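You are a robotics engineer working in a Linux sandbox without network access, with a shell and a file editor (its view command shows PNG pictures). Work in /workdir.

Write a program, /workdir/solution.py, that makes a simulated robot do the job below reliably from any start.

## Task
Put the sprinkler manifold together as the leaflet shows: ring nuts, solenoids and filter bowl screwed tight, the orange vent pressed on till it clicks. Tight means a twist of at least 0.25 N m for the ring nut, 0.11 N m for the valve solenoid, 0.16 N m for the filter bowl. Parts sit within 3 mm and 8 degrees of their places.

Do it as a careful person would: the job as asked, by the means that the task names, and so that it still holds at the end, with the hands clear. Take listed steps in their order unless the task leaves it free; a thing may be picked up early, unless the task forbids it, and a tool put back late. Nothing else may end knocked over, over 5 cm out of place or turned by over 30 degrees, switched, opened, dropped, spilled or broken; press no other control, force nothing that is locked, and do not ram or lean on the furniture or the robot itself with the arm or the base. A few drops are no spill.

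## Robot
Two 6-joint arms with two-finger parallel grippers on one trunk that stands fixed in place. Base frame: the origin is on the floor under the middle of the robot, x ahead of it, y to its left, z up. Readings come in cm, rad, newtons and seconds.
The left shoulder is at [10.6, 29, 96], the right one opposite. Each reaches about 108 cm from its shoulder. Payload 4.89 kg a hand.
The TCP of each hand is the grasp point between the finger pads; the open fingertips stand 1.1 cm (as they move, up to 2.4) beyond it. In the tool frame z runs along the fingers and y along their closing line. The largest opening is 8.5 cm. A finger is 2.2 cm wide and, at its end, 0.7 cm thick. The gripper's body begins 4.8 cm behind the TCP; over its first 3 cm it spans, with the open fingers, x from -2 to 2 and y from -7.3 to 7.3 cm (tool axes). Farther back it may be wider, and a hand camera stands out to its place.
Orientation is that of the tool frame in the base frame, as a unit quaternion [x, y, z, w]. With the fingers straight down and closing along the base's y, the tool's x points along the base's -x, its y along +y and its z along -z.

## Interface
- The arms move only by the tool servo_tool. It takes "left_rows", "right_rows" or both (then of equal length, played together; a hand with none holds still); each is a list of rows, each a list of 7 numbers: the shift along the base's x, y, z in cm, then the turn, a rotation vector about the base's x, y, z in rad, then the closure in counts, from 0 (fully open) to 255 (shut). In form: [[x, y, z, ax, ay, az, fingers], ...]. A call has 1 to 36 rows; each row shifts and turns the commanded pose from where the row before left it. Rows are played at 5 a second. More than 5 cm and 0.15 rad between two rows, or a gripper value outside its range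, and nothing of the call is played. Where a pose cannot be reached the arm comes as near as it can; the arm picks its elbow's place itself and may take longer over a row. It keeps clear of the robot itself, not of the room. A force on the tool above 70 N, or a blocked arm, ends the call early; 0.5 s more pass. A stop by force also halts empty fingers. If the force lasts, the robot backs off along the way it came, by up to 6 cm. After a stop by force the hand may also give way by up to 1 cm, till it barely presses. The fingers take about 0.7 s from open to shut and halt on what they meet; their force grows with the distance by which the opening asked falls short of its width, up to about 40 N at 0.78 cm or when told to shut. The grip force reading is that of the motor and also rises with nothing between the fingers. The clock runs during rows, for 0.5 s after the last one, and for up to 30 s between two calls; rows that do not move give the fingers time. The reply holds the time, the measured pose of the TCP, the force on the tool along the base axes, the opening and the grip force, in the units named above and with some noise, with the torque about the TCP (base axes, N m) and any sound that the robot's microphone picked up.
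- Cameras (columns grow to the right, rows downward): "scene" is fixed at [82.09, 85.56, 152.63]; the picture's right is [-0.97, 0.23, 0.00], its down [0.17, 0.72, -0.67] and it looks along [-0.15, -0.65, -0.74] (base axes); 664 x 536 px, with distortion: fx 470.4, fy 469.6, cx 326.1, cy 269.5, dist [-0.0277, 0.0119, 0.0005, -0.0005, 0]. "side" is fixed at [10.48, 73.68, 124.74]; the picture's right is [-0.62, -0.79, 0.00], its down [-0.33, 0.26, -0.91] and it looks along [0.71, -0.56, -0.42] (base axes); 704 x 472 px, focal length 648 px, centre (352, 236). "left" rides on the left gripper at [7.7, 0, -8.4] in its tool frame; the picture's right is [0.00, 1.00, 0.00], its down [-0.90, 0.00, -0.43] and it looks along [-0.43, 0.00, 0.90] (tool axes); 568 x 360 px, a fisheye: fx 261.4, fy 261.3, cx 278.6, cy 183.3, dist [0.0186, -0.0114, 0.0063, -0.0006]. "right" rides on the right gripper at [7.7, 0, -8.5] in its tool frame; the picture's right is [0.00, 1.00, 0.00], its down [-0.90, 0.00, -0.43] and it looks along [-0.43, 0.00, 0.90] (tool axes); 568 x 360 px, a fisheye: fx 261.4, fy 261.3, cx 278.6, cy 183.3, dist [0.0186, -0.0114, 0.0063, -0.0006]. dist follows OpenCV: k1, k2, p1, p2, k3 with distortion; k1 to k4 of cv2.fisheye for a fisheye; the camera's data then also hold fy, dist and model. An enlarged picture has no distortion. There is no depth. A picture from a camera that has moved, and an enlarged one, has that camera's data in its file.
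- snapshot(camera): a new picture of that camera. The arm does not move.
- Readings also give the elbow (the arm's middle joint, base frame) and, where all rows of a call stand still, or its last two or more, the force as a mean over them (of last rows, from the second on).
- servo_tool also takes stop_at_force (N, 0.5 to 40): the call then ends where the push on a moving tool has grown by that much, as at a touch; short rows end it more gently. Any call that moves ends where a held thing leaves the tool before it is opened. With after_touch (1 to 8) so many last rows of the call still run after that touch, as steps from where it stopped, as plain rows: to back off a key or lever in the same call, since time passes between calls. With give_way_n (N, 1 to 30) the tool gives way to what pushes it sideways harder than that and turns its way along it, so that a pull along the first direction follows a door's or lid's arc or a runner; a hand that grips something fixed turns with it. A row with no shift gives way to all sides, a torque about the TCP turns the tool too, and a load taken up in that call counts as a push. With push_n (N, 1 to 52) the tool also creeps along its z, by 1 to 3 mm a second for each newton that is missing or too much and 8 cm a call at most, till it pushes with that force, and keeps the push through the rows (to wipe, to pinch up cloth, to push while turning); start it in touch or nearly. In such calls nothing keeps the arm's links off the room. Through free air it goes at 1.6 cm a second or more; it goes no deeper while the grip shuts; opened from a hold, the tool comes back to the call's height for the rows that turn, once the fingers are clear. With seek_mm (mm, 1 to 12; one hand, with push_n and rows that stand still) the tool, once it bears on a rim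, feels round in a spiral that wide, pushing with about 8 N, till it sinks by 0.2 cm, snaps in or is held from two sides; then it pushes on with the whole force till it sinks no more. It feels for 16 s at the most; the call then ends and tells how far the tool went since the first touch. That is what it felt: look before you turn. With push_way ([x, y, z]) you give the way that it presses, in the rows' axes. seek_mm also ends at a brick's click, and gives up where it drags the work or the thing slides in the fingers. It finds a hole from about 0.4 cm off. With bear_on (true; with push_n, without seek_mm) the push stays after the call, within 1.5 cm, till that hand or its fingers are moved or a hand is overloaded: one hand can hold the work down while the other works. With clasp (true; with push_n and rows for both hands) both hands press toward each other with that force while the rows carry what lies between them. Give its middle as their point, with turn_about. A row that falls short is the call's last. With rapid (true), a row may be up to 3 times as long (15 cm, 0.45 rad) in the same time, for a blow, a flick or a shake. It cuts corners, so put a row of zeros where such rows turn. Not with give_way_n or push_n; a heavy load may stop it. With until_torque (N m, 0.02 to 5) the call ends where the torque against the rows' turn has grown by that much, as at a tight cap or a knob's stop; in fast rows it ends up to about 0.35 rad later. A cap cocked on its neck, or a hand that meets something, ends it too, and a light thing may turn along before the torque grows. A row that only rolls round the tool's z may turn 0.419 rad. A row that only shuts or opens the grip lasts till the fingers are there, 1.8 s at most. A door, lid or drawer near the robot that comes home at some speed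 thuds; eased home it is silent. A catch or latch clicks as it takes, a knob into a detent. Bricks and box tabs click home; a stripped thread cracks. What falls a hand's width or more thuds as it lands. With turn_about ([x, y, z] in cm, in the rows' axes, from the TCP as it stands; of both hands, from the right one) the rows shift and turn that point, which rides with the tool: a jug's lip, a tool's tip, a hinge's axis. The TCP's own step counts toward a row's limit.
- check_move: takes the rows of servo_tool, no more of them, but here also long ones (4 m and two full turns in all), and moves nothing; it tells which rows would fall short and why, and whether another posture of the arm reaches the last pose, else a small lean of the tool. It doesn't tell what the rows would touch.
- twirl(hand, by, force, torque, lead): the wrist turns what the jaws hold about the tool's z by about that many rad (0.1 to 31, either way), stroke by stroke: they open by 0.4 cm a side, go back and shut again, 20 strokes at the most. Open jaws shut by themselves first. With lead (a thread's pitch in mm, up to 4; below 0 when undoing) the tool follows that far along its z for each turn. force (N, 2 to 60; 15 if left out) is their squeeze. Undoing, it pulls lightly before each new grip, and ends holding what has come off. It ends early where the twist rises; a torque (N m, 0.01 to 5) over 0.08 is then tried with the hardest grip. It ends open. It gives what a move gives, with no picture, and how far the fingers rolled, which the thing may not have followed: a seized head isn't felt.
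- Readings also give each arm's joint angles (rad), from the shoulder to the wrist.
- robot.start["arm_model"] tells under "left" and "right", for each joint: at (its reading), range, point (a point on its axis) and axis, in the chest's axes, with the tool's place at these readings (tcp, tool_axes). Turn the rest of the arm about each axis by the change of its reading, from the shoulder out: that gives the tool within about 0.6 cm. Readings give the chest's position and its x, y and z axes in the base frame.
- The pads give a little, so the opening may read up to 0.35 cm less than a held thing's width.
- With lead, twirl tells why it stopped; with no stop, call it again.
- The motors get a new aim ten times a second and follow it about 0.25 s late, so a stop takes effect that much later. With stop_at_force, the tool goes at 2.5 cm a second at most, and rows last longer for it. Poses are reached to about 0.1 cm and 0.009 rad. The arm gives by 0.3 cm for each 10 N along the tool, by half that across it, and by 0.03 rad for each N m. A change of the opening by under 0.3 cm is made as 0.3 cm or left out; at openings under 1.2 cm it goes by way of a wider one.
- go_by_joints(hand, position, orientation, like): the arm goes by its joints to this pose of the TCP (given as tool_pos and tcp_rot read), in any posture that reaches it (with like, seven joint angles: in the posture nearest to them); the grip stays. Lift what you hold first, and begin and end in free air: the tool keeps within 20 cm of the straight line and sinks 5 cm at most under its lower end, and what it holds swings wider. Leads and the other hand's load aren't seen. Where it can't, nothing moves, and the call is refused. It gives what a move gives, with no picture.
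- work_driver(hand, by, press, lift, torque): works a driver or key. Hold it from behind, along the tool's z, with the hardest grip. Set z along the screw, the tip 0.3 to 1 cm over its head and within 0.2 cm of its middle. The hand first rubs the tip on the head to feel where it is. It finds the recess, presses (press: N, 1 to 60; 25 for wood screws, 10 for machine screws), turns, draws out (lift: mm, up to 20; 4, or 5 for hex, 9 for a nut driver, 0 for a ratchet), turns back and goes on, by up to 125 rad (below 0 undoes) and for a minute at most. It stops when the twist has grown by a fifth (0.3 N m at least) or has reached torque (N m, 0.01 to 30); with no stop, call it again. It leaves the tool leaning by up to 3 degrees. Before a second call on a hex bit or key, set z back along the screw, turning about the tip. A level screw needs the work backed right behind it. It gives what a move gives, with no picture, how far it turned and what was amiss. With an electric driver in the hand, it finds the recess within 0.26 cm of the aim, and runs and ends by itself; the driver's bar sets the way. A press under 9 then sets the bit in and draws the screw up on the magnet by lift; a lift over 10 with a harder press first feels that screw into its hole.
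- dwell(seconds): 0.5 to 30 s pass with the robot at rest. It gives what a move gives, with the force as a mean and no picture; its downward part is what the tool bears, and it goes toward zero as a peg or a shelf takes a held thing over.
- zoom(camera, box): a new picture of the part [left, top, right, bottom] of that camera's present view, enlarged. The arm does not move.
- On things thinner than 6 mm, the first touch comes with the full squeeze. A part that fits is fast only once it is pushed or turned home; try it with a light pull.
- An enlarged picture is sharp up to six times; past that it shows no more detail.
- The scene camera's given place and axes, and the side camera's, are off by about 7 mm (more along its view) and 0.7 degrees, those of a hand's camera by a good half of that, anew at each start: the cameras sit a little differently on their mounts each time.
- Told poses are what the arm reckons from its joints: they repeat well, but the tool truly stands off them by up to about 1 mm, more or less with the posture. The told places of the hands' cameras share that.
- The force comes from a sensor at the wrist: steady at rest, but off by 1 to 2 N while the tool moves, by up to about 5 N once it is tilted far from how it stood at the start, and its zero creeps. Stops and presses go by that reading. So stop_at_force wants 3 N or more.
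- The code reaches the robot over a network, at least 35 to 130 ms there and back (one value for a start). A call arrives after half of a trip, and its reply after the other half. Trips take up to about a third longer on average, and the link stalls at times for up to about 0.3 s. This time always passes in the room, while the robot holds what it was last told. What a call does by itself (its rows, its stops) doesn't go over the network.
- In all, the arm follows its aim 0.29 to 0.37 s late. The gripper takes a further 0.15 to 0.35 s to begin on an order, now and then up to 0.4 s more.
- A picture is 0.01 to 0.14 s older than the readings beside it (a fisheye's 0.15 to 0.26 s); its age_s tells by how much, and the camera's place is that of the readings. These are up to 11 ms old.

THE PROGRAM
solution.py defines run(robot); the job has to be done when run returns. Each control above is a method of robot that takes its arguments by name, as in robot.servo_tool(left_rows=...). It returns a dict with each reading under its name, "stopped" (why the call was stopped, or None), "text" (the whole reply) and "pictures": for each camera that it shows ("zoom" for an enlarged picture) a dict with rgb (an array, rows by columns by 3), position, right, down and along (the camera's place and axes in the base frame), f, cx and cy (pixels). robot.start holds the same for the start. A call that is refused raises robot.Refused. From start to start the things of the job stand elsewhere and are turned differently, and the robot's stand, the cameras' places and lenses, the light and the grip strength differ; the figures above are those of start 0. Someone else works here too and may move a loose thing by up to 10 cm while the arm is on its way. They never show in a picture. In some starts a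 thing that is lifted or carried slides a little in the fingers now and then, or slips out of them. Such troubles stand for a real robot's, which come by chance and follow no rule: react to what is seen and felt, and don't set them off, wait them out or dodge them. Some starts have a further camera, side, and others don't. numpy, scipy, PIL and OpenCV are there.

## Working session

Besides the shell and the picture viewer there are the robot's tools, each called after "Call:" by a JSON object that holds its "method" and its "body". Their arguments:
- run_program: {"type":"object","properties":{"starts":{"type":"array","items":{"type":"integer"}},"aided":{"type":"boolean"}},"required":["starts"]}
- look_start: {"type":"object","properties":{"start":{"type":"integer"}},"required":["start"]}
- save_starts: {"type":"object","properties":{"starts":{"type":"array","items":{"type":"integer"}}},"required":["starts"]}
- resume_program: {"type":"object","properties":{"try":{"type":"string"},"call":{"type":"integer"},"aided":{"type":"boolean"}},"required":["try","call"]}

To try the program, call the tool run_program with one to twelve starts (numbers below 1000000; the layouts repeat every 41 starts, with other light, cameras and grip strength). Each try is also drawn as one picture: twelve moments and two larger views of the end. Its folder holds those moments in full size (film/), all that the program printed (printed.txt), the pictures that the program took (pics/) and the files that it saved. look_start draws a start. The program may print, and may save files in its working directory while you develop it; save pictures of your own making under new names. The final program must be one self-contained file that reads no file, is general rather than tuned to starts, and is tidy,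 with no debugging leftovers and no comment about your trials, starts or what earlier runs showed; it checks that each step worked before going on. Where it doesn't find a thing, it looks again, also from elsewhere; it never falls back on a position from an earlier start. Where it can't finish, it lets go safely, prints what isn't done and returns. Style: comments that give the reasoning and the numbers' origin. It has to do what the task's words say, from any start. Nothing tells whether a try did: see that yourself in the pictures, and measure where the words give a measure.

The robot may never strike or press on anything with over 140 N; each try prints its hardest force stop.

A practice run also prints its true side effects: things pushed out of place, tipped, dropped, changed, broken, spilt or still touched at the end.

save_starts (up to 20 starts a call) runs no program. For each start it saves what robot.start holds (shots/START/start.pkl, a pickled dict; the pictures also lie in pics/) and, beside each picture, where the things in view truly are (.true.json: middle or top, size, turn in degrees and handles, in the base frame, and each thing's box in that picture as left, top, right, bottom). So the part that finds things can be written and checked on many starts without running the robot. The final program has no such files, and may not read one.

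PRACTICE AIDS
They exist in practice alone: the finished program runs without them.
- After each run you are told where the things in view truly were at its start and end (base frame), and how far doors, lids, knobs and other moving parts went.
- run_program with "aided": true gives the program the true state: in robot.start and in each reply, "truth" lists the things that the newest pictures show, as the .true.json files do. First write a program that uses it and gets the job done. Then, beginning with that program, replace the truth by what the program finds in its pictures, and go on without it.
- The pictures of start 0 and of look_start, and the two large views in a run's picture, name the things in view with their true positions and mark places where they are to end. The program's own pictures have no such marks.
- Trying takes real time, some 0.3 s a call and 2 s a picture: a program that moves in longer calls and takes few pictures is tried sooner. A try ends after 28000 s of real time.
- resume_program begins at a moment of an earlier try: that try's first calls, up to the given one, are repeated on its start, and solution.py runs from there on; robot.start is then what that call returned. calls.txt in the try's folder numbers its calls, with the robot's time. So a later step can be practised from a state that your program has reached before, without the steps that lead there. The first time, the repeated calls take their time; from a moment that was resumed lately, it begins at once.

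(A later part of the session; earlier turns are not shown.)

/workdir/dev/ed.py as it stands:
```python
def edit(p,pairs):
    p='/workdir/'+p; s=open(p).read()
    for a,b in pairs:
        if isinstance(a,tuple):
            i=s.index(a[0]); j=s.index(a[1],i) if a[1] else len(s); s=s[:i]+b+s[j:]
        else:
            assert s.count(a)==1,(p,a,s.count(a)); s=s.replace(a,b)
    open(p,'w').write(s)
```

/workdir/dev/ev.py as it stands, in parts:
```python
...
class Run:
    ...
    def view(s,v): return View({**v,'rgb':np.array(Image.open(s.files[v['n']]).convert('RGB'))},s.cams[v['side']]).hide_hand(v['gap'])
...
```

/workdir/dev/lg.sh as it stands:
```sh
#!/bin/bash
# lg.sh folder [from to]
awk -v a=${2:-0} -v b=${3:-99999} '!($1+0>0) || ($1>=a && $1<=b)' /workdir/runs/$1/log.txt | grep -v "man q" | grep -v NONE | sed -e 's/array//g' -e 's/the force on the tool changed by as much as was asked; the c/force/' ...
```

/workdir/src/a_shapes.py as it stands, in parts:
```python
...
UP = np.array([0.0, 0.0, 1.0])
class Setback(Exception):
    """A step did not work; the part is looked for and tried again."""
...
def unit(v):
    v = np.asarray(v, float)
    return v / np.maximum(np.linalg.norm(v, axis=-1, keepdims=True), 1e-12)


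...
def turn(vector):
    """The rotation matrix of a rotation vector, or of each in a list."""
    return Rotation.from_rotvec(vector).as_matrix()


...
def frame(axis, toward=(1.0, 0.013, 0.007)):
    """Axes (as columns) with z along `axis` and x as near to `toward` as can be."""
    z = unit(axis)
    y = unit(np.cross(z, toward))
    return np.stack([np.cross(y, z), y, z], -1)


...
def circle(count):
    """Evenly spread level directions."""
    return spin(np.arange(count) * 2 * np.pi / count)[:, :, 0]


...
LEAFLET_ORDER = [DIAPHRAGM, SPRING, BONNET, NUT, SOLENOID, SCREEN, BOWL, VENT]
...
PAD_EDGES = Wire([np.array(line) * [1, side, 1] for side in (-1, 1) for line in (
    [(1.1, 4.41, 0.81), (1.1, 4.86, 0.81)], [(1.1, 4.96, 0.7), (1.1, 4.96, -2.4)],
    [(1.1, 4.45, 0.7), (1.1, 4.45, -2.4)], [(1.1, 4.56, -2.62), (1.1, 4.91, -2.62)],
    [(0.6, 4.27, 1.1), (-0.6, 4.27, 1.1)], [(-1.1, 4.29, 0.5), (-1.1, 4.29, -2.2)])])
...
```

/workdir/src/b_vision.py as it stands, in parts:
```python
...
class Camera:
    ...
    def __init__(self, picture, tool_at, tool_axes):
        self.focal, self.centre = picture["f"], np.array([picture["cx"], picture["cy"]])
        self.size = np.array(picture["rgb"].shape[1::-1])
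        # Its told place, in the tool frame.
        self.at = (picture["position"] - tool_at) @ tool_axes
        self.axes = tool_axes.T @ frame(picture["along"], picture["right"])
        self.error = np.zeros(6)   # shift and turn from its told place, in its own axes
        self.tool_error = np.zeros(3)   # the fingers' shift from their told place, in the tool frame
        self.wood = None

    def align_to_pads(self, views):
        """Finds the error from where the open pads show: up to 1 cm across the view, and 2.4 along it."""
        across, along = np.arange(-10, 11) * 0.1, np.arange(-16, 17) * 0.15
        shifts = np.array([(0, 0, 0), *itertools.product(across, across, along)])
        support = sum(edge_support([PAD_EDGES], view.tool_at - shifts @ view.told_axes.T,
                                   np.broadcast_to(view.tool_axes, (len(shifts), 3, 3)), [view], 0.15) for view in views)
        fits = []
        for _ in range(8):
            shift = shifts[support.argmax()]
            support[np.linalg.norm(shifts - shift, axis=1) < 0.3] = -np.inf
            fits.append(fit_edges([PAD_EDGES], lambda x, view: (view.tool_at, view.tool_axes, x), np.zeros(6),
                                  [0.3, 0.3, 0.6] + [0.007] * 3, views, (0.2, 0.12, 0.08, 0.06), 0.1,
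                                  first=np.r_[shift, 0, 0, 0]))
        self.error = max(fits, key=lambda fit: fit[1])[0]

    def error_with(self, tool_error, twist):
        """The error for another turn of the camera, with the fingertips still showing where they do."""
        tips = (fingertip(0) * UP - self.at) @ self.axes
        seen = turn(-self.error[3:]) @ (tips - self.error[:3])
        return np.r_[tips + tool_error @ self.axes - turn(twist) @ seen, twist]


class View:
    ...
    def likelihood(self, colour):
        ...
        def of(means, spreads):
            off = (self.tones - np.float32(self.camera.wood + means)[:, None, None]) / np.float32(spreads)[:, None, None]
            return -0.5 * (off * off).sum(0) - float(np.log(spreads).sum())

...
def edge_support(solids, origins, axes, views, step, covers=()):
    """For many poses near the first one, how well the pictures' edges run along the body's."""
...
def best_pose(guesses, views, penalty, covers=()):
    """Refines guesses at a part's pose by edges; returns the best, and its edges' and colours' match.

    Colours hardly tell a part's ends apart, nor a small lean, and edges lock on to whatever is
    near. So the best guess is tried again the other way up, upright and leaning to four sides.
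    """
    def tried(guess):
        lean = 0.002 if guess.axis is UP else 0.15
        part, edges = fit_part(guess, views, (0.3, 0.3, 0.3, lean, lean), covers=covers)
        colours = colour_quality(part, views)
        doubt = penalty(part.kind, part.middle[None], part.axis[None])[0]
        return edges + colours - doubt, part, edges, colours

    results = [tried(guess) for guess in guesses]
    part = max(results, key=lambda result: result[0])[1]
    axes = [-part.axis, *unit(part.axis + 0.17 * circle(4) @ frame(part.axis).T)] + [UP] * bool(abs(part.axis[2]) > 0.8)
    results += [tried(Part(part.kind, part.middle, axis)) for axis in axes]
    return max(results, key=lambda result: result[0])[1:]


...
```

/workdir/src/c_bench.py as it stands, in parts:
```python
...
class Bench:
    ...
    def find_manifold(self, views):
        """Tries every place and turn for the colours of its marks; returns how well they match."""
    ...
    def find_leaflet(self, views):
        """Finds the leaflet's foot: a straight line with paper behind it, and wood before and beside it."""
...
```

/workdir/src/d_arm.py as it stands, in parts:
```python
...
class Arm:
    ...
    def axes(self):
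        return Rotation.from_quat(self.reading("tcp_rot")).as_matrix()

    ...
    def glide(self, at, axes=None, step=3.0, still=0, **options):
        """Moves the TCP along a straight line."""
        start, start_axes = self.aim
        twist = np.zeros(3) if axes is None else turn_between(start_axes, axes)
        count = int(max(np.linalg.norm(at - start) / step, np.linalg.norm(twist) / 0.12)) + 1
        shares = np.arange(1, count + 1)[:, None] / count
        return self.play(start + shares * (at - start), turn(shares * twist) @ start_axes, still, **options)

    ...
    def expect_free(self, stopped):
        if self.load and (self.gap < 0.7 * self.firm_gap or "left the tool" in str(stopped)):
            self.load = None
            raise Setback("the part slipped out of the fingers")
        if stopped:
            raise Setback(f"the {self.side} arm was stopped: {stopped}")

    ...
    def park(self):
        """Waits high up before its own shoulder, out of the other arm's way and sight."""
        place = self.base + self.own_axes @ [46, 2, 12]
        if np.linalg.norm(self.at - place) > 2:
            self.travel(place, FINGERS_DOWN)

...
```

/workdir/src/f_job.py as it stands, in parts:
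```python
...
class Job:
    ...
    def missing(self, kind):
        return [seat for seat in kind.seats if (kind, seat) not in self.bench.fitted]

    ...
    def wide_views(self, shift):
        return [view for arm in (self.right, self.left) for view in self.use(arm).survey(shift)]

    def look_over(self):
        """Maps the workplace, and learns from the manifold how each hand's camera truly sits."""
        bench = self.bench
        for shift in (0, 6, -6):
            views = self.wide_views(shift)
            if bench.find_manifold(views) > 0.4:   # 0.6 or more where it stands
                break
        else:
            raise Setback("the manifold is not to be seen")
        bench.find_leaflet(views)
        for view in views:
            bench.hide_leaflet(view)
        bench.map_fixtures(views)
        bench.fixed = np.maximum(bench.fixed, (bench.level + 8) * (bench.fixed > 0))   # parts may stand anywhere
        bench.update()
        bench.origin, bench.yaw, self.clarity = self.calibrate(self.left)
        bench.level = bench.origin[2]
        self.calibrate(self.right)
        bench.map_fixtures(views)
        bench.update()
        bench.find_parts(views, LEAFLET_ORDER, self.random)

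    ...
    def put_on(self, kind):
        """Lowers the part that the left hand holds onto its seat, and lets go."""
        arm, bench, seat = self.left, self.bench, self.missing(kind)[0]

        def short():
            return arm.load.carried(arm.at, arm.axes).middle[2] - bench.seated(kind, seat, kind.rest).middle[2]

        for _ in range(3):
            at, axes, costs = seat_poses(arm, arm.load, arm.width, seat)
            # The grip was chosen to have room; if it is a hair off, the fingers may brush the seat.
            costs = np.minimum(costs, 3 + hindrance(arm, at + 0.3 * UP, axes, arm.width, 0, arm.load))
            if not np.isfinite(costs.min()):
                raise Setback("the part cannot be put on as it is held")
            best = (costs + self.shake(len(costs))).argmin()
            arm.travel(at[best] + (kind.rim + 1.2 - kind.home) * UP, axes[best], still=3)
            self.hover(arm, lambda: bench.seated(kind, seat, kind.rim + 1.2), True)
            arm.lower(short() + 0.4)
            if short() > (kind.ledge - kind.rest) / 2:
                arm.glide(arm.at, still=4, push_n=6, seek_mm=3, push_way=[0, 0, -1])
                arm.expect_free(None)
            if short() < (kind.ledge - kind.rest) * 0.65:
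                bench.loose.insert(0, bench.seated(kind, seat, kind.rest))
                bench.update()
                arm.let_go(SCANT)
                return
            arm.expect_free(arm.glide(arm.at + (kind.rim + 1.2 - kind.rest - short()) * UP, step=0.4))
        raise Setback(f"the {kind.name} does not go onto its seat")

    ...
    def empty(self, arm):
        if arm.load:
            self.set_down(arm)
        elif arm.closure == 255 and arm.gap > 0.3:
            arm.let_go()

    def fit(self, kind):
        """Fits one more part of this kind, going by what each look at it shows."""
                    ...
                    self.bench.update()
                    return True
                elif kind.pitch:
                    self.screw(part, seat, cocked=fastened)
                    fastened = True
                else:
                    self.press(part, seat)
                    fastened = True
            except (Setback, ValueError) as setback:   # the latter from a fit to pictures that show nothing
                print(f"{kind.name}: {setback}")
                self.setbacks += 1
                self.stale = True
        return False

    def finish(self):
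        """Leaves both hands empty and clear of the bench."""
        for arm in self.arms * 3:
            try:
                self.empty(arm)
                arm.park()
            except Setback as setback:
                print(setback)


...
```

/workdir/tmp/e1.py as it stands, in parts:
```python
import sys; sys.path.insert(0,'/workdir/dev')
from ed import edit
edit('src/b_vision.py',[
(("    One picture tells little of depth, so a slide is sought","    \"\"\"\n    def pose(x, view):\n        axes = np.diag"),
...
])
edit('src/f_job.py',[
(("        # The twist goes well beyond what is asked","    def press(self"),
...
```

```bash
cd /workdir; cat src/a_shapes.py src/e_grasp.py
```

```text
"""Puts the sprinkler manifold together as its leaflet shows.

Every part is a solid of revolution, so its pose is a middle and an axis. The hand cameras
find it by laying its known shape over their pictures. The left hand, which reaches all seats
with its fingers straight down, does the fitting; a part that lies on its side or out of that
hand's reach is first stood up where it can be taken from above. Each step is checked, and
whatever has moved, slid or fallen is looked for again.

Units are cm, rad, N and N m. Shapes and colours were measured in the cameras' pictures.
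"""
import contextlib
import functools
import itertools
from dataclasses import dataclass

import cv2
import numpy as np
from scipy.spatial.transform import Rotation

UP = np.array([0.0, 0.0, 1.0])


class Setback(Exception):
    """A step did not work; the part is looked for and tried again."""


# ---------------------------------------------------------------- geometry

def unit(v):
    v = np.asarray(v, float)
    return v / np.maximum(np.linalg.norm(v, axis=-1, keepdims=True), 1e-12)


def dot(a, b):
    return (a * b).sum(-1)


def turn(vector):
    """The rotation matrix of a rotation vector, or of each in a list."""
    return Rotation.from_rotvec(vector).as_matrix()


def turn_between(old, new):
    """The rotation vector, in base axes, from one orientation to another."""
    return Rotation.from_matrix(new @ np.swapaxes(old, -1, -2)).as_rotvec()


def spin(angle):
    """A turn about the vertical."""
    return turn(np.outer(angle, UP)).reshape(np.shape(angle) + (3, 3))


def frame(axis, toward=(1.0, 0.013, 0.007)):
    """Axes (as columns) with z along `axis` and x as near to `toward` as can be."""
    z = unit(axis)
    y = unit(np.cross(z, toward))
    return np.stack([np.cross(y, z), y, z], -1)


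def angle_between(a, b):
    return np.arccos(np.clip(dot(unit(a), unit(b)), -1, 1))


def carried(points, at, axes):
    """Points of a body in the base frame, for one pose of it or for many."""
    return points @ np.swapaxes(axes, -1, -2) + at[..., None, :]


def circle(count):
    """Evenly spread level directions."""
    return spin(np.arange(count) * 2 * np.pi / count)[:, :, 0]


class Lathe:
    """A solid of revolution; its outline of (radius, height) runs up the outside."""

    CELL, BORDER = 0.025, 0.6

    def __init__(self, outline, at=(0, 0, 0), axis=UP):
        self.outline = np.array(outline, float)
        self.at, self.axes = np.array(at, float), frame(axis)
        self.corner = np.array([0, self.outline[:, 1].min() - self.BORDER])
        corners = np.round((self.outline - self.corner) / self.CELL).astype(np.int32)
        solid = np.zeros(corners.max(0)[::-1] + int(self.BORDER / self.CELL), np.uint8)
        cv2.fillPoly(solid, [corners], 1)
        self.table = self.CELL * (cv2.distanceTransform(1 - solid, cv2.DIST_L2, 5)
                                  - cv2.distanceTransform(solid, cv2.DIST_L2, 5))

    def distance(self, points):
        """Signed distance from the surface (below 0 inside); it levels off at BORDER."""
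        local = (points - self.at) @ self.axes
        column = np.hypot(local[..., 0], local[..., 1]) / self.CELL + 0.5
        row = (local[..., 2] - self.corner[1]) / self.CELL + 0.5
        rows, columns = self.table.shape
        return self.table[row.clip(0, rows - 1).astype(int), column.clip(0, columns - 1).astype(int)]

    def edges(self, eye, step):
        """Points and tangents on the rims, and on the flanks' silhouettes as seen from `eye`."""
        eye = (eye - self.at) @ self.axes
        points, tangents = [], []
        for (r, z), (r2, z2) in zip(self.outline, np.roll(self.outline, -1, 0)):
            if r > 0:
                out = circle(max(12, int(2 * np.pi * r / step)))
                points.append(r * out + z * UP)
                tangents.append(np.cross(UP, out))
            if z2 - z > step and min(r, r2) > 0:
                slope = (r2 - r) / (z2 - z)
                grazing = (r + slope * (eye[2] - z)) / max(np.hypot(*eye[:2]), 1e-6)
                if abs(grazing) < 1:
                    rise = np.arange(step / 2, z2 - z, step)[:, None]
                    for sign in (-1, 1):
                        out = spin(np.arctan2(eye[1], eye[0]) + sign * np.arccos(grazing))[:, 0]
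                        points.append((r + slope * rise) * out + (z + rise) * UP)
                        tangents.append(np.tile(unit(slope * out + UP), (len(rise), 1)))
        return np.vstack(points) @ self.axes.T + self.at, np.vstack(tangents) @ self.axes.T

    def skin(self):
        """Points all over the surface, close enough to leave no hole in the height map."""
        ends = zip(self.outline, np.roll(self.outline, -1, 0))
        rings = np.vstack([np.linspace(a, b, int(np.linalg.norm(b - a) / 0.13) + 2) for a, b in ends])
        points = np.vstack([r * circle(int(48 * r) + 1) + z * UP for r, z in rings])
        return points @ self.axes.T + self.at


class Wire:
    """Straight edges, given by their ends, which hide nothing."""

    def __init__(self, lines):
        self.lines = np.array(lines, float)

    def distance(self, points):
        return np.ones(points.shape[:-1])

    def edges(self, eye, step):
        runs = [np.linspace(a, b, int(np.linalg.norm(b - a) / step) + 2) for a, b in self.lines]
        return np.vstack(runs), np.vstack([np.tile(unit(run[-1] - run[0]), (len(run), 1)) for run in runs])


def rod(radius, low, high):
    return [(0, low), (radius, low), (radius, high), (0, high)]


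# ---------------------------------------------------------------- the things of the job

@dataclass(eq=False)
class Kind:
    """One kind of part. Its own heights count from its underside, seat heights from the bench."""

    name: str
    outline: list      # (radius, height)
    paint: list        # (from this height on, colour)
    holds: list        # (height, width) of places where fingers get a grip; the first is the best
    seats: list        # (x, y) on the manifold
    rim: float         # its underside may first touch something at this height,
    ledge: float       # and can catch on nothing lower than this,
    rest: float        # comes to rest here when it is put on,
    home: float        # and ends here
    pitch: float = 0   # of its thread, in mm
    tight: float = 0   # the twist that the task asks for
    either_way_up: bool = False

    def __post_init__(self):
        self.radius, self.height = np.max(self.outline, 0)
        self.size = np.hypot(self.radius, self.height / 2)   # of a ball round it
        self.solid = Lathe(np.array(self.outline) - [0, self.height / 2])

    def hoops(self):
        """Points round its rims, on which alone it can rest."""
        return np.vstack([r * circle(12) + z * UP for r, z in self.solid.outline if r > 0])

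    def area(self):
        """Of its outline, as a mean over the ways to look at it."""
        return self.dots[2][:, :160].sum(1).mean()

    def dots(self):
        """What it looks like from each tenth degree off its axis: points, colour and area.

        160 points lie on the surface in sight. 60 more form a halo just outside of it, where
        its colours must not show; they bear the number after the last colour.
        """
        random = np.random.default_rng(0)
        size = self.size + 0.4
        points, colours, areas = [], [], []
        for angle in np.radians(np.arange(0, 181, 10)):
            sight = turn([0, angle, 0])
            starts = random.uniform(-size, size, (2500, 2)) @ sight[:, :2].T
            rays = starts[:, None] + np.arange(-size, size, 0.06)[:, None] * sight[:, 2]
            distance = self.solid.distance(rays)
            miss = distance.min(1)
            met = rays[np.arange(len(rays)), np.maximum(distance, 0).argmin(1)]
            on, halo = met[miss <= 0], met[(miss > 0.06) & (miss < 0.36)]
            share = (2 * size) ** 2 / len(rays)
            areas.append(np.r_[[share * len(on) / 160] * 160, [share * len(halo) / 60] * 60])
            on, halo = np.resize(on, (160, 3)), np.resize(halo, (60, 3))
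            band = np.searchsorted([z for z, _ in self.paint[1:]], on[:, 2] + self.height / 2)
            points.append(np.r_[on, halo])
            colours.append(np.r_[band, [len(self.paint)] * 60])
        return np.array(points, np.float32), np.array(colours), np.array(areas)


@dataclass(eq=False)
class Part:
    kind: Kind
    middle: np.ndarray
    axis: np.ndarray   # from its underside to its top

    @property
    def skin(self):
        return self.kind.solid.skin @ frame(self.axis).T + self.middle

    @property
    def solid(self):
        return Lathe(self.kind.solid.outline, self.middle, self.axis)

    def carried(self, at, axes):
        """From the frame of a body with this pose to the base frame."""
        return Part(self.kind, at + axes @ self.middle, axes @ self.axis)

    def seen_from(self, at, axes):
        return Part(self.kind, (self.middle - at) @ axes, self.axis @ axes)


VALVES, PORTS = [(0, -2.4), (9, -2.4)], [(0, 4.2), (9, 4.2)]
FILTER_HEAD, VENT_POST = [(-9, -2.4)], [(-9, 4.2)]

DIAPHRAGM = Kind(
    "diaphragm", [(0, 0), (1.85, 0), (1.85, 0.3), (0.5, 0.3), (0.5, 1.85), (0.35, 2), (0, 2)],
    [(0, "maroon"), (0.36, "white")], [(1.5, 1.0), (0.15, 3.7)], VALVES, 6.2, 5.9, 5.1, 5.1)
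SPRING = Kind(
    "spring", [(0.6, 0), (0.8, 0), (0.8, 2.2), (0.6, 2.2)],
    [(0, "steel")], [(1.6, 1.6), (1.1, 1.6)], VALVES, 7.1, 6.7, 5.45, 5.45, either_way_up=True)
BONNET = Kind(
    "bonnet", [(0, 0), (1.9, 0), (1.9, 0.7), (2.35, 0.7), (2.35, 1), (1.5, 1), (1.5, 2.6),
               (1.3, 2.8), (0, 2.8)],
    [(0, "green")], [(2.2, 3.0), (0.85, 4.7)], VALVES, 7.7, 6.2, 5.5, 5.5)
NUT = Kind(
    "ring nut", [(2.45, 0), (2.87, 0), (2.87, 1.5), (2.78, 1.8), (1.62, 1.8), (1.62, 1.5), (2.45, 1.5)],
    [(0, "grey")], [(1.2, 5.8), (0.6, 5.8)], VALVES, 8.3, 6.5, 5.8, 5.2, pitch=3, tight=0.25)
SOLENOID = Kind(
    "solenoid", [(0, 0), (0.55, 0), (0.7, 0.15), (0.7, 1), (1.28, 1), (1.28, 3), (1.28, 3.5),
                 (1.28, 4.2), (1.08, 4.4), (0.27, 4.4), (0.27, 4.8), (0, 4.8)],
    [(0, "black"), (3, "yellow"), (3.5, "black"), (4.45, "brass")], [(3.3, 2.6), (2.4, 2.6)],
    PORTS, 6.0, 5.85, 5.4, 5.0, pitch=2, tight=0.11)
SCREEN = Kind(
    "filter screen", [(0, 0), (0.98, 0), (1.1, 0.12), (1.1, 0.8), (1, 0.8), (1, 5), (1.1, 5), (1.1, 5.68),
                      (0.98, 5.8), (0, 5.8)],
    [(0, "red"), (0.82, "mesh"), (4.98, "red")], [(4.6, 2.2), (2.9, 2.2), (1.7, 2.2)],
    FILTER_HEAD, 6.2, 6.0, 5.0, 5.0, either_way_up=True)
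BOWL = Kind(
    "filter bowl", [(1.83, 0), (2.12, 0), (2.12, 1.6), (1.86, 1.6), (1.86, 6.3), (1.45, 6.7), (0, 6.7),
                    (0, 5.5), (1.45, 1.5)],
    [(0, "blue")], [(4.9, 3.75), (3.5, 3.75)], FILTER_HEAD, 10.8, 6.2, 5.65, 5.05, pitch=3, tight=0.16)
VENT = Kind(
    "air vent", [(0.8, 0), (1.27, 0), (1.27, 2.1), (1.46, 2.1), (1.46, 2.8), (1.05, 3.2), (0, 3.2),
                 (0, 2.1), (0.8, 2.1)],
    [(0, "orange")], [(2.3, 2.9), (0.9, 2.55)], VENT_POST, 7.0, 6.7, 5.1, 5.0)
LEAFLET_ORDER = [DIAPHRAGM, SPRING, BONNET, NUT, SOLENOID, SCREEN, BOWL, VENT]

# The bare manifold, about the middle of its base's underside, with x along the main pipe.
BASE_SIZE = np.array([27.0, 15.0, 2.0])
MANIFOLD_BODY = (
    [Lathe([(0, 2), (2.4, 2), (2.4, 6.2), (2, 6.2), (2, 5.1), (0, 5.1)], (x, y, 0)) for x, y in VALVES]
    + [Lathe([(0, 2), (1.2, 2), (1.2, 6), (0.75, 6), (0.75, 5), (0, 5)], (x, y, 0)) for x, y in PORTS]
    + [Lathe([(0, 2), (2, 2), (2, 5), (1.7, 5), (1.7, 6.2), (1.15, 6.2), (1.15, 5), (0, 5)], (x, y, 0))
       for x, y in FILTER_HEAD]
    + [Lathe([(0, 2), (1.2, 2), (1.2, 5), (0.75, 5), (0.75, 6.85), (0.6, 7), (0, 7)], (x, y, 0))
       for x, y in VENT_POST]
    + [Lathe(rod(1.1, -7.1, y), (x, 0, 3.4), (0, 1, 0)) for x, y in VALVES]
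    + [Lathe(rod(0.8, -2.4, y), (x, 0, 3.4), (0, 1, 0)) for x, y in PORTS + VENT_POST]
    + [Lathe([(0, -13.3), (1.6, -13.3), (1.6, -11.7), (1.3, -11.7), (1.3, 12), (1.6, 12), (1.6, 13.4),
              (0, 13.4)], (0, -2.4, 3.4), (1, 1e-9, 0))])
# Where the main pipe can be gripped: (x, y, z) and width.
PIPE_HOLDS = [((x, -2.4, 3.4), 3.2) for x in (-12.7, 12.7)] + [((x, -2.4, 3.4), 2.8) for x in (-4.5, 4.5)]
# Spots on it, seen from above, whose colours tell where it stands and which way round.
MANIFOLD_MARKS = {
    "black": np.vstack([np.r_[seat, 6] + radius * circle(count) for seats, radius, count in (
        (VALVES, 1.9, 10), (FILTER_HEAD, 1.4, 8), (PORTS, 0.8, 6)) for seat in seats]
        + [[(x, y, 4.2) for x, _ in VALVES for y in (-6.5, -5.5)],
           [(x, y, 4.2) for x, _ in PORTS + VENT_POST for y in (1, 2)]]),
    "brass": np.array([(-12.5, y, 4.7) for y in (-3.2, -2.4, -1.6)] + [(-9, 4.2, 6.7)]),
    "white": np.array([(x, y, 4.6) for x in (-6, -3.2, 3.2, 5.9, 12.7) for y in (-2.9, -1.9)]),
    "wood": np.array([(x, y, 2) for x in (-12.5, -4.5, 4.5, 12.5) for y in (1.5, 4, 6.5)]),
}

BOARD_SIZE = (24.0, 22.0)
LEAFLET_SIZE, LEAFLET_LEAN = (43.0, 30.3), np.radians(30)

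# The gripper (a Robotiq 2F-85). Its fingertips swing forward as they shut.
WIDEST = 8.52


def fingertip(gap):
    """How far the fingertips stand beyond the TCP."""
    return np.interp(gap, [0, 1.8, 2.85, 3.85, 5.25, 6.85, WIDEST], [2.38, 2.39, 2.36, 2.26, 2.03, 1.65, 1.08])


def finger_boxes(gap):
    """Pad, its carrier, the joint behind it and the links, as (x, y, z) ranges in the tool frame."""
    y, z = gap / 2, fingertip(gap)
    boxes = [(1.1, 0.75, z - 3.75, z), (0.8, 1.35, z - 3.75, z - 1.1), (1.4, 2.4, z - 4.6, z - 3.4),
             (2.0, 3.2, z - 6.2, z - 4.4), (2.0, 5 - 0.45 * y, -9.5, z - 6.2)]
    return [((-half, half), (side * y, side * (y + thick)), (back, front))
            for half, thick, back, front in boxes for side in (-1, 1)]


# The edges of the wide open pads that the hand's own camera sees best.
PAD_EDGES = Wire([np.array(line) * [1, side, 1] for side in (-1, 1) for line in (
    [(1.1, 4.41, 0.81), (1.1, 4.86, 0.81)], [(1.1, 4.96, 0.7), (1.1, 4.96, -2.4)],
    [(1.1, 4.45, 0.7), (1.1, 4.45, -2.4)], [(1.1, 4.56, -2.62), (1.1, 4.91, -2.62)],
    [(0.6, 4.27, 1.1), (-0.6, 4.27, 1.1)], [(-1.1, 4.29, 0.5), (-1.1, 4.29, -2.2)])])

# The palm, the camera on its strut and the plug opposite.
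BODY_BOXES = [((-3, 3), (-4.3, 4.3), (-8, -6.3)), ((-3.8, 3.8), (-3.8, 3.8), (-19, -8)),
              ((3.8, 9.8), (-1.7, 1.7), (-12, -7.6)), ((-6, -3.8), (-2, 2), (-13, -8.5))]


@functools.cache
def hand_points(gap):
    """Points in the hand's boxes: close ones in the fingers' ends, which go between things, and the rest."""
    def grid(boxes, step):
        return np.float32([point for box in boxes for point in itertools.product(
            *[np.linspace(a, b, int(abs(b - a) / step + 1.99)) for a, b in box])])

    return grid(finger_boxes(gap)[:4], 0.75), grid(finger_boxes(gap)[4:] + BODY_BOXES, 2.0)


# ---------------------------------------------------------------- choosing grasps

SCANT = 0.6   # the opening to spare in a tight place; with this the fingers fit into a valve's cup
TURNS = np.radians(np.arange(0, 360, 15))


@dataclass
class Grasp:
    arm: Arm
    at: np.ndarray
    axes: np.ndarray
    width: float
    held: Part       # in the tool frame
    for_seat: bool   # or else the part is to be set down in a better way first
    rough: bool = False   # a pinch in a tight place, in which the part may turn


def held_part(kind, height, width, depth, aside=0.0, lean=0.0):
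    """A part in the tool frame, gripped at this height of its own, `depth` behind the fingertips."""
    axis = np.array([np.sin(lean), 0, -np.cos(lean)])
    return Part(kind, [aside, 0, fingertip(width) - depth] + (kind.height / 2 - height) * axis, axis)


@functools.cache
def ways_to_hold(kind):
    """(cost, width, part in the tool frame) for each grip in which only the pads meet the part."""
    ways = []
    for depth, aside in itertools.product((1.2, 0.8, 0.45), (0, -0.55, 0.55)):
        cost = 0.6 * (1.2 - depth) + 0.4 * abs(aside)
        for (rank, (height, width)), lean in itertools.product(enumerate(kind.holds), TURNS):
            held = held_part(kind, height, width, depth, aside, lean)
            x, y, z = held.skin[::3].T
            if not ((np.abs(x) < 1.25) & (np.abs(y) > width / 2 + 0.15) & (z < fingertip(width) + 0.15)).any():
                ways.append((cost + 0.3 * rank, width, held))
        # By its ends it cannot be stood up, but it can be got out of a corner.
        for sign in (-1, 1):
            ways.append((cost, kind.height, Part(kind, np.array([aside, 0, fingertip(kind.height) - depth]),
                                                 np.array([0.0, sign, 0]))))
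    return ways


@functools.cache
def ways_to_pinch(kind):
    """Likewise for pinches across any direction, which only serve to get a part out into the open."""
    ways, skews = [], np.radians(np.arange(-66, 67, 22))
    axes = [turn([0, lean, 0]) @ [0, np.sin(skew), np.cos(skew)] for lean in TURNS[::2] for skew in skews]
    for axis in axes + [np.array([0.0, sign, 0]) for sign in (-1, 1)]:
        x, y, z = Part(kind, np.zeros(3), axis).skin.T
        for depth in (0.6, 0.2, z.min() + 0.8):
            pinched, inner = (y[(np.abs(x) < 1.25) & (z < limit)] for limit in (depth, depth - 0.35))
            # What is widest at the very tips would be squeezed out.
            if len(inner) and np.ptp(inner) > np.ptp(pinched) - 0.15:
                width = np.ceil(np.ptp(pinched) * 5) / 5
                middle = np.array([0, -(pinched.min() + pinched.max()) / 2, fingertip(width) - depth])
                cost = 1 - max(depth, 0) + 2 * abs(axis[1]) * np.hypot(axis[0], axis[2])
                ways.append((cost, width, Part(kind, middle, axis)))
    return ways


def hand_poses(held, goal):
    """Poses of the hand that bring a held part to `goal`, one for each turn about its axis."""
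    axes = frame(goal.axis, UP + [1e-3, 0, 0]) @ spin(TURNS) @ frame(held.axis, np.cross([1e-3, 1, 0], held.axis)).T
    return goal.middle - axes @ held.middle, axes


def hindrance(arm, at, axes, width, spare=SPARE, shelter=None):
    """A cost for gripping or letting go in these poses, from reach and from the room for the hand.

    `shelter` is a held part that goes into a cup: what is within its radius can follow it there.
    """
    bench, costs = arm.bench, np.full(len(at), np.inf)
    good = np.flatnonzero(axes[:, 2, 2] < -0.2)   # flatter than that, the wrist would meet the bench
    back = at - APPROACH * axes[..., 2]
    costs[good] = 0.3 * (1 + axes[good, 2, 2])
    for place in (at, back, at + 3 * UP):
        costs[good] += arm.strain(place[good], axes[good]) / 3
        good = np.flatnonzero(np.isfinite(costs))
    gap = min(round(width + spare, 1), WIDEST)
    points = [own + (fingertip(width) - fingertip(gap)) * np.float32(UP) for own in hand_points(gap)]
    if shelter:
        off_axis = np.linalg.norm(np.cross(points[0] - shelter.middle, shelter.axis), axis=1)
        points[0] = points[0][off_axis > shelter.kind.radius + 0.1]
    for some in np.array_split(good, len(good) // 400 + 1):
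        tips, rest = (carried(own, np.float32(at[some]), np.float32(axes[some])) for own in points)
        way = np.float32(back[some] - at[some])[:, None]
        room = np.min([bench.headroom(tips + share * way, bench.near) for share in (0, 0.4, 1)]
                      + [bench.headroom(rest + share * way, bench.roomy) - 0.4 for share in (0, 1)], 0)
        costs[some] += (np.where(room > 0.06, 2.5 * (0.35 - room).clip(0), np.inf)
                        + 0.6 * (0.1 - bench.headroom(tips, bench.roomy)).clip(0, 1)
                        + 0.2 * (0.8 - bench.headroom(rest, bench.wide)).clip(0, 2))
    return costs


def seat_poses(arm, held, width, seat):
    """Poses that hold a part home on its seat, and their cost."""
    at, axes = hand_poses(held, arm.bench.seated(held.kind, seat, held.kind.home))
    above = at + (held.kind.rim + 2 - held.kind.home) * UP
    return at, axes, hindrance(arm, at, axes, width, SCANT, held) + arm.strain(above, axes)


def settling(kind, tilt):
    """A cost for letting a part go with its axis this far from upright."""
    tipping = np.arctan2(kind.outline[1][0], kind.height / 2)
    if tilt < 0.75 * tipping:
        return 0 if tilt < 0.1 else 1.5 + tilt
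    lies_still = kind.height > 2 * kind.radius and abs(tilt - np.pi / 2) < 0.15
    return 4 if lies_still else 5 + tilt + 8 * max(0, tilt - 1.7)   # past its side, it may fall on its head


def setting_down(arm, held, width, spots, costs, urgency, limit=np.inf):
    """The cheapest pose, below `limit`, in which to set a held part down on one of these spots.

    Where the grip does not let it be stood up, it is laid down with its top toward the arm, so
    that the next grip can come from that end; `urgency` weighs against that. Returns the cost
    and the pose.
    """
    lean, best = np.arctan2(held.axis[0], -held.axis[2]), (limit, None, None)
    pitches = np.r_[lean + np.radians([0, -90, 90]), np.radians(np.arange(-75, 76, 15))]
    tilts = angle_between(hand_axes(0 * pitches, pitches) @ held.axis, UP)
    for own, pitch in sorted((urgency * settling(held.kind, tilt), pitch) for tilt, pitch in zip(tilts, pitches)):
        if own + costs.min(initial=np.inf) >= best[0]:
            break
        axes = hand_axes(TURNS, pitch + 0 * TURNS) if own else hand_poses(held, Part(held.kind, UP, UP))[1]
        # Where the fingertips would touch first, the part has to drop the rest of the way.
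        hang = (held.skin @ axes[0, 2]).min()
        drop = max(0, hang + 0.15 - (hand_points(width)[0] @ axes[0, 2]).min())
        at = (spots[:, None] + (drop - hang) * UP - axes @ held.middle * [1, 1, 0]).reshape(-1, 3)
        axes = np.tile(axes, (len(spots), 1, 1))
        total = own + 3 * bool(drop) + 3 * drop + hindrance(arm, at, axes, width) + np.repeat(costs, len(TURNS))
        total += bool(own) * 0.6 * (1 + dot(axes @ held.axis, unit((at - arm.base) * [1, 1, 0])))
        if total.min() < best[0]:
            best = total.min(), at[total.argmin()], axes[total.argmin()]
    return best


def dragging(arm, part, shake):
    """The best way to slide a part toward the open with the shut fingertips on it: cost, pose and shift."""
    bench, skin, shifts = arm.bench, part.skin[::5], 2.5 * circle(24)

    def cramped(heights, share=1.0):
        points = skin + share * shifts[:, None]
        return (heights[bench.cell(points)] - points[..., 2]).clip(0, 1).mean(1)

    falls = (skin[:, 2].min() - bench.heights[bench.cell(part.middle + shifts)]).clip(0)
    own = (20 * cramped(bench.heights, 0.5) + 10 * cramped(bench.heights) + 3 * cramped(bench.wide) + 0.5 * falls
           + 0.3 * (6 - bench.open[bench.cell(part.middle + shifts)]).clip(0) + shake(len(shifts)))
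    yaws, pitches, spots = np.array(list(itertools.product(TURNS, (0, -0.3, 0.3, -0.6, 0.6), range(7)))).T
    axes, aside = hand_axes(yaws, pitches), np.r_[[np.zeros(3)], 0.6 * circle(6)][spots.astype(int)]
    corner = axes[..., 2] * fingertip(0) - axes[..., 0] * 1.1 * np.sign(pitches)[:, None]   # their lowest edge
    at = skin[skin[:, 2] > skin[:, 2].max() - 0.15].mean(0) + aside - corner
    start = 2 * np.abs(pitches) + np.linalg.norm(aside, axis=1) + hindrance(arm, at, axes, 0, 0) + shake(len(at))
    at, axes, start = (values[start.argsort()[:100]] for values in (at, axes, start))
    costs = np.array([cost + start + hindrance(arm, at + shift, axes, 0, 0) for cost, shift in zip(own, shifts)])
    way, pose = np.unravel_index(costs.argmin(), costs.shape)
    return costs.min(), at[pose], axes[pose], shifts[way]


def grasps(arm, part, ways, shake, spare=SPARE):
    """For each way to hold a part that works, the cheapest pose: (cost, way, at, axes), cheapest first."""
    found = []
    for axis in [part.axis, -part.axis][:1 + part.kind.either_way_up]:
        for width in {way[1] for way in ways}:
            alike = [way for way in ways if way[1] == width]
            at, axes = map(np.array, zip(*[hand_poses(way[2], Part(part.kind, part.middle, axis)) for way in alike]))
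            costs = hindrance(arm, at.reshape(-1, 3), axes.reshape(-1, 3, 3), width, spare).reshape(len(alike), -1)
            costs += shake(costs.shape)
            found += [(way[0] + cost.min(), way, places[cost.argmin()], turns[cost.argmin()])
                      for way, cost, places, turns in zip(alike, costs, at, axes) if np.isfinite(cost.min())]
    return sorted(found, key=lambda entry: entry[0])
```

```bash
cd /workdir; dev/lg.sh 028_start96 880 1010; echo; dev/lg.sh 028_start97 125 200; echo; dev/lg.sh 028_start94 205 290; grep -h "seek_mm" runs/02[78]_*/log.txt | sed -e 's/.*first touch://' -e 's/  */ /g' | cut -c1-100 | head -60
```

```text
 893 c383 examine solenoid left OK [ 75.07 -13.99 77.63] tilt 0 e0.85 c0.48 err (([0.07, 0.11, 0.03]), 0) pic118
 893 c383 pick left SEAT hand tilt 0 held [0. 0. 2.07] lean 0 w2.6
 900 c387 pre e0.86 c0.42 d [0.02 0.01 0.01] err (([0.07, 0.11, 0.03]), 0) gap 3.74 pic121
 909 c391 load e0.80 d [-0.09 -0.01 -0.04] turned 0.8 tilt 1 err(tool) (([-0.07, -0.02, 0. ]), 0) gap 2.56 pic122
 917 c394 load e0.86 d [-0.01 0. -0.01] turned 0.1 tilt 0 err(tool) (([-0.11, 0.05, -0.04]), 1) gap 2.56 pic123
 923 c397 ~ servo {'stop_at_force': 4} force [] [85.07 20.2 84.19] F [-1. 0.5 0.7] Mz 0.01 gap 2.56
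 923 c397 lowered [85.35 20.23 82.17] low 5.82 rest 5.4 tilt 0
 941 c398 ~ servo {'push_n': 6, 'seek_mm': 3} None ['the left tool went since the first touch: [-0.62, 0.17, -0.01]'] [84.42 20.35 83.85] F [-8.1 -0.2 10. ] Mz 0.01 gap 2
 954 c407 examine solenoid left OK [84.7 20.4 81.77] tilt 0 e0.84 c0.55 err (([ 0.1 , 0. , -0.03]), 0) seat [ 0.04 -0. 0.39] pic125
 954 c407 screw {'cocked': False}
 962 c410 pre e0.85 c0.68 d [ 0.01 -0. 0.01] err (([ 0.1 , 0. , -0.03]), 0) gap 3.64 pic128
The manifold is put together.

 129 c59 load e0.81 d [ 0.01 -0. -0. ] turned 0.1 tilt 0 err(tool) (([ 0.16, -0.07, 0.03]), 0) gap 0.84 pic24
 134 c62 ~ servo {'stop_at_force': 4} force [] [80.93 12.13 83.11] F [ 0.4 -0.3 0.6] Mz 0.0 gap 0.84
 134 c62 lowered [80.74 12.19 80.98] low 6.08 rest 5.1 tilt 0
 152 c63 ~ servo {'push_n': 6, 'seek_mm': 3} None ['the left tool went since the first touch: [-0.28, 0.11, -0.01]'] [80.64 12.21 82.2 ] F [-0.7 0.4 8.4] Mz 0.0 gap 0.84
 164 c72 examine diaphragm left OK [80.46 12.29 80.15] tilt 0 e0.69 c0.77 err (([-0.14, -0.01, 0.05]), 0) seat [-0.07 0.04 0.16] pic26
 164 c72 ===== diaphragm
 172 c78 examine diaphragm left OK [91.23 29.68 75.94] tilt 40 e0.73 c0.92 err (([-0.17, -0.12, 0.04]), 40) pic29
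 172 c78 pick left SEAT hand tilt 40 held [0. 0. 2.44] lean 0 w1.0
 181 c82 pre e0.90 c0.98 d [ 0.05 -0.01 0.03] err (([-0.17, -0.12, 0.04]), 40) gap 2.08 pic32
 189 c86 load e0.67 d [-0.01 0.03 0.32] turned 0.1 tilt 40 err(tool) (([-0.09, 0.12, 0.28]), 34) gap 0.84 pic33
 197 c90 load e0.66 d [ 0. -0.02 0. ] turned 0.2 tilt 0 err(tool) (([-0.11, -0.02, 0.33]), 6) gap 0.84 pic34
The manifold is put together.

 208 c100 examine diaphragm left OK [89.91 10.72 80.16] tilt 0 e0.91 c0.69 err (([0.01, 0.12, 0.06]), 0) seat [0.03 0.02 0.12] pic36
 208 c100 ===== spring
 218 c106 examine spring left OK [98.53 43.96 75.1 ] tilt 0 e0.79 c0.54 err (([0.03, 0.06, 0. ]), 0) pic39
 218 c106 pick left SEAT hand tilt 15 held [0.68 0. 2.42] lean -15 w1.6
 224 c109 pre e0.79 c0.56 d [ 0. -0.01 -0.01] err (([0.03, 0.06, 0. ]), 0) gap 2.69 pic42
 233 c113 !!!!! SETBACK the fingers did not close on what they were meant to
spring: the fingers did not close on what they were meant to
 233 c113 search
 264 c131 parts spr(99,38) bon(95,53) bon(79,60) nut(70,-4) bow(100,-14) spr(78,53) nut(76,-15) ven(91,3) scr(90,59) sol(86,-8) sol(82,6)
The manifold is put together.
 [0.24, -0.14, 0.01]'] [80.76 23.8 82.77] F [-0.6 1.8 1.6] Mz 0.01 gap 1.56
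 [-0.04, 0.11, -1.57]'] [90.79 19.94 82.56] F [1. 0.1 1.2] Mz 0.02 gap 2.92
 [-0.01, -0.04, -1.35]'] [77.64 16.81 83.09] F [ 0.2 -0.5 1.3] Mz 0.01 gap 1.6
 [-0.16, -0.22, -0.03]'] [86.04 13.8 82.92] F [0.3 0.1 1.7] Mz 0.03 gap 1.55
 [-0.3, 0.02, -0.05]'] [85.25 14.13 83.59] F [ 2.2 -2. 0.8] Mz 0.04 gap 3.0
 [-0.1, 0.02, -0.31]'] [77.48 16.88 82.52] F [ 2.7 -1.1 1.3] Mz -0.04 gap 5.64
 [0.1, 0.05, 0.02]'] [72.28 26.76 82.66] F [0. 0.3 0.7] Mz 0.04 gap 2.95
 [-0.18, 0.06, -0.46]'] [81.79 10.52 83.42] F [0.3 0.2 1. ] Mz -0.01 gap 2.96
 [-0.06, 0.01, -1.56]'] [87.79 28.7 82.59] F [-0.1 -0.1 1.8] Mz 0.05 gap 2.96
 [-0.05, 0.05, -1.39]'] [75.58 13.55 83.13] F [ 0.4 -0.3 0.9] Mz 0.0 gap 1.6
 [-0.22, 0.04, 0.0]'] [75.23 13.47 83.36] F [0.7 1.2 4.6] Mz -0.04 gap 3.0
 [0.02, -0.1, -0.31]'] [77.51 5.02 82.33] F [ 0. -0.2 1.1] Mz -0.03 gap 5.66
 [0.4, -0.02, -1.85]'] [79.94 24.02 83.77] F [-0.7 -0.3 3. ] Mz 0.01 gap 2.93
 [0.26, -0.03, -1.32]'] [79.78 23.99 84.28] F [ 0.6 -0.1 2.7] Mz 0.02 gap 2.93
 [0.11, 0.07, -0.84]'] [79.68 24.06 84.49] F [ 0.2 -0.4 2.2] Mz 0.01 gap 2.93
 [-0.09, -0.03, 0.02]'] [85.09 27.35 82.63] F [0.7 1.7 1.9] Mz -0.01 gap 2.96
 [-0.1, -0.08, 0.02]'] [85.32 27.49 82.58] F [0.3 1.2 0.5] Mz -0.09 gap 2.93
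 [-0.24, -0.13, 0.01]'] [81.54 21.51 82.84] F [-0.8 0.9 1.8] Mz 0.01 gap 1.6
 [-0.06, 0.16, -1.37]'] [82.93 12.87 82.86] F [-0.7 0.8 2.3] Mz 0.0 gap 1.6
 [-0.08, 0.24, 0.01]'] [80.29 20.04 82.26] F [ 0. -0.2 0.5] Mz 0.04 gap 0.83
 [-0.12, -0.17, -0.85]'] [71.6 21.87 83.87] F [-0.5 0.2 1.1] Mz 0.06 gap 2.96
 [-0.02, 0.01, 0.0]'] [69.9 15.58 84.07] F [0.2 0.1 1. ] Mz 0.05 gap 2.6
 [0.0, 0.0, -1.59]'] [87.59 11.27 82.63] F [-1.4 -0.3 1. ] Mz 0.01 gap 2.92
 [-0.09, 0.22, 0.01]'] [80.09 20.18 82.29] F [0.4 0.1 0.9] Mz 0.0 gap 0.86
 [-0.01, -0.26, 0.01]'] [71.28 18.12 82.93] F [0.3 1.3 2. ] Mz 0.0 gap 1.6
 [0.05, 0.08, -0.56]'] [80.11 20.32 82.69] F [-0.3 -0.2 1.6] Mz 0.02 gap 5.66
 [0.07, -0.02, 0.01]'] [90.21 15.32 82.77] F [-0.4 -0.4 2.2] Mz 0.03 gap 2.96
 [-0.22, -0.05, 0.01]'] [79.15 17.65 83.05] F [0.3 0.6 1.3] Mz 0.05 gap 1.6
 [0.07, 0.12, -1.56]'] [74.75 28.4 82.6 ] F [0.7 0.3 1.5] Mz -0.01 gap 2.96
 [-0.16, 0.03, 0.04]'] [82.96 21.31 82.95] F [0.4 0.4 1.3] Mz 0.01 gap 1.59
 [-0.01, 0.14, -1.6]'] [89.48 12.24 82.69] F [-0.2 -0.5 0.6] Mz 0.01 gap 2.97
 [-0.11, -0.09, -1.62]'] [73.33 20.56 82.94] F [-0.7 -0.1 2.3] Mz 0.02 gap 2.91
 [-0.25, -0.05, 0.02]'] [70. 14.77 82.43] F [ 0.8 -0.5 0.6] Mz 0.0 gap 0.84
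 [-0.13, 0.01, -1.63]'] [89.15 12.01 82.81] F [-0.1 0.6 0.8] Mz -0.02 gap 2.92
 [-0.08, 0.16, 0.0]'] [83.07 9.5 82.32] F [-0.5 0.1 1.4] Mz -0.02 gap 0.83
 [-0.62, 0.17, -0.01]'] [84.42 20.35 83.85] F [-8.1 -0.2 10. ] Mz 0.01 gap 2.56
 [-0.28, 0.11, -0.01]'] [80.64 12.21 82.2 ] F [-0.7 0.4 8.4] Mz 0.0 gap 0.84
 [0.05, -0.06, -1.64]'] [76.48 27.19 82.53] F [ 1.3 0.6 -0.3] Mz -0.05 gap 2.97
```

```bash
cd /workdir; cat > tmp/e2.py <<'E'
import sys; sys.path.insert(0,'/workdir/dev')
from ed import edit
edit('src/b_vision.py',[
("""        self.error = np.zeros(6)   # shift and turn from its told place, in its own axes
        self.tool_error = np.zeros(3)   # the fingers' shift from their told place, in the tool frame
""","""        self.error = np.zeros(6)        # shift and turn from its told place, in its own axes
        self.pad_error = np.zeros(6)    # the same as the pads alone tell it
        self.tool_error = np.zeros(3)   # the fingers' shift from their told place, in the tool frame
"""),
("        self.error = max(fits, key=lambda fit: fit[1])[0]","        self.error = self.pad_error = max(fits, key=lambda fit: fit[1])[0]"),
("turn(-self.error[3:]) @ (tips - self.error[:3])","turn(-self.pad_error[3:]) @ (tips - self.pad_error[:3])"),
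("""        support = sum(edge_support([PAD_EDGES], view.tool_at - shifts @ view.told_axes.T,
                                   np.broadcast_to(view.tool_axes, (len(shifts), 3, 3)), [view], 0.15) for view in views)
""","""        support = sum(edge_support([PAD_EDGES], view.tool_at - shifts @ view.told_axes.T,
                                   np.tile(view.tool_axes, (len(shifts), 1, 1)), [view], 0.15) for view in views)
"""),
("""            off = (self.tones - np.float32(self.camera.wood + means)[:, None, None]) / np.float32(spreads)[:, None, None]
""","""            off = self.tones - np.float32(self.camera.wood + means)[:, None, None]
            off /= np.float32(spreads)[:, None, None]
"""),
("""    axes = [-part.axis, *unit(part.axis + 0.17 * circle(4) @ frame(part.axis).T)] + [UP] * bool(abs(part.axis[2]) > 0.8)
""","""    axes = [-part.axis, *unit(part.axis + 0.17 * circle(4) @ frame(part.axis).T)]
    if abs(part.axis[2]) > 0.8:
        axes.append(UP)
"""),
])
edit('src/f_job.py',[
(("    def look_over(self):","        bench.find_leaflet(views)"),
'''    def look_over(self, shift):
        """Maps the workplace, and learns from the manifold how each hand's camera truly sits."""
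        bench, views = self.bench, self.wide_views(shift)
        if bench.find_manifold(views) < 0.4:   # most of its marks have their colour where it stands
            raise Setback("the manifold is not to be seen")
'''),
("""            if short() > (kind.ledge - kind.rest) / 2:
                arm.glide(arm.at, still=4, push_n=6, seek_mm=3, push_way=[0, 0, -1])
                arm.expect_free(None)
""","""            # A steady push gets it past a chamfer. The spiral comes second, as it may drag the manifold.
            for way in ({"still": 8}, {"still": 4, "seek_mm": 3}):
                if short() > (kind.ledge - kind.rest) / 2:
                    arm.glide(arm.at, push_n=6, push_way=[0, 0, -1], **way)
                    arm.expect_free(None)
"""),
("""            except (Setback, ValueError) as setback:   # the latter from a fit to pictures that show nothing
""","""            except MISHAPS as setback:
"""),
(("    def finish(self):",None),
'''    def assemble(self):
        for shift in (0, 6, -6):
            try:
                self.look_over(shift)
            except MISHAPS as setback:
                print(setback)
            else:
                # The leaflet's order is binding, so a part that cannot be fitted ends the work.
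                return all(self.fit(kind) for kind in LEAFLET_ORDER for _ in kind.seats)
        return False

    def finish(self):
        """Leaves both hands empty and clear of the bench."""
        for arm in self.arms * 3:
            try:
                self.empty(arm)
                arm.park()
            except MISHAPS as setback:
                print(setback)


def run(robot):
    job = Job(robot)
    done = job.assemble()
    job.finish()
    undone = [kind.name for kind in LEAFLET_ORDER for _ in job.missing(kind)]
    print("The manifold is put together." if done else f"Not fitted: {', '.join(undone)}.")
'''),
])
edit('src/a_shapes.py',[
('''    """A step did not work; the part is looked for and tried again."""
''','''    """A step did not work; the part is looked for and tried again."""


MISHAPS = (Setback, ValueError)   # numpy raises the latter for a fit to pictures that show nothing
''')])
E
python3 tmp/e2.py; awk 'length>120{print FILENAME": "FNR": "$0}' src/*.py
```

```text
src/c_bench.py: 125:             terms.append((weight, marks, cv2.blur(self.plan(views, colour, self.level + marks[:, 2].mean())[0], (5, 5))))
src/f_job.py: 153:         costs += self.left.strain(spots + [0.7, 0, part.kind.height + 6], hand_axes(self.left.heading(spots), 0 * costs))
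src/f_job.py: 188:                 for cost, (_, width, held), at, axes in grasps(arm, part, ways + ways_to_pinch(part.kind), self.shake, SCANT):
```

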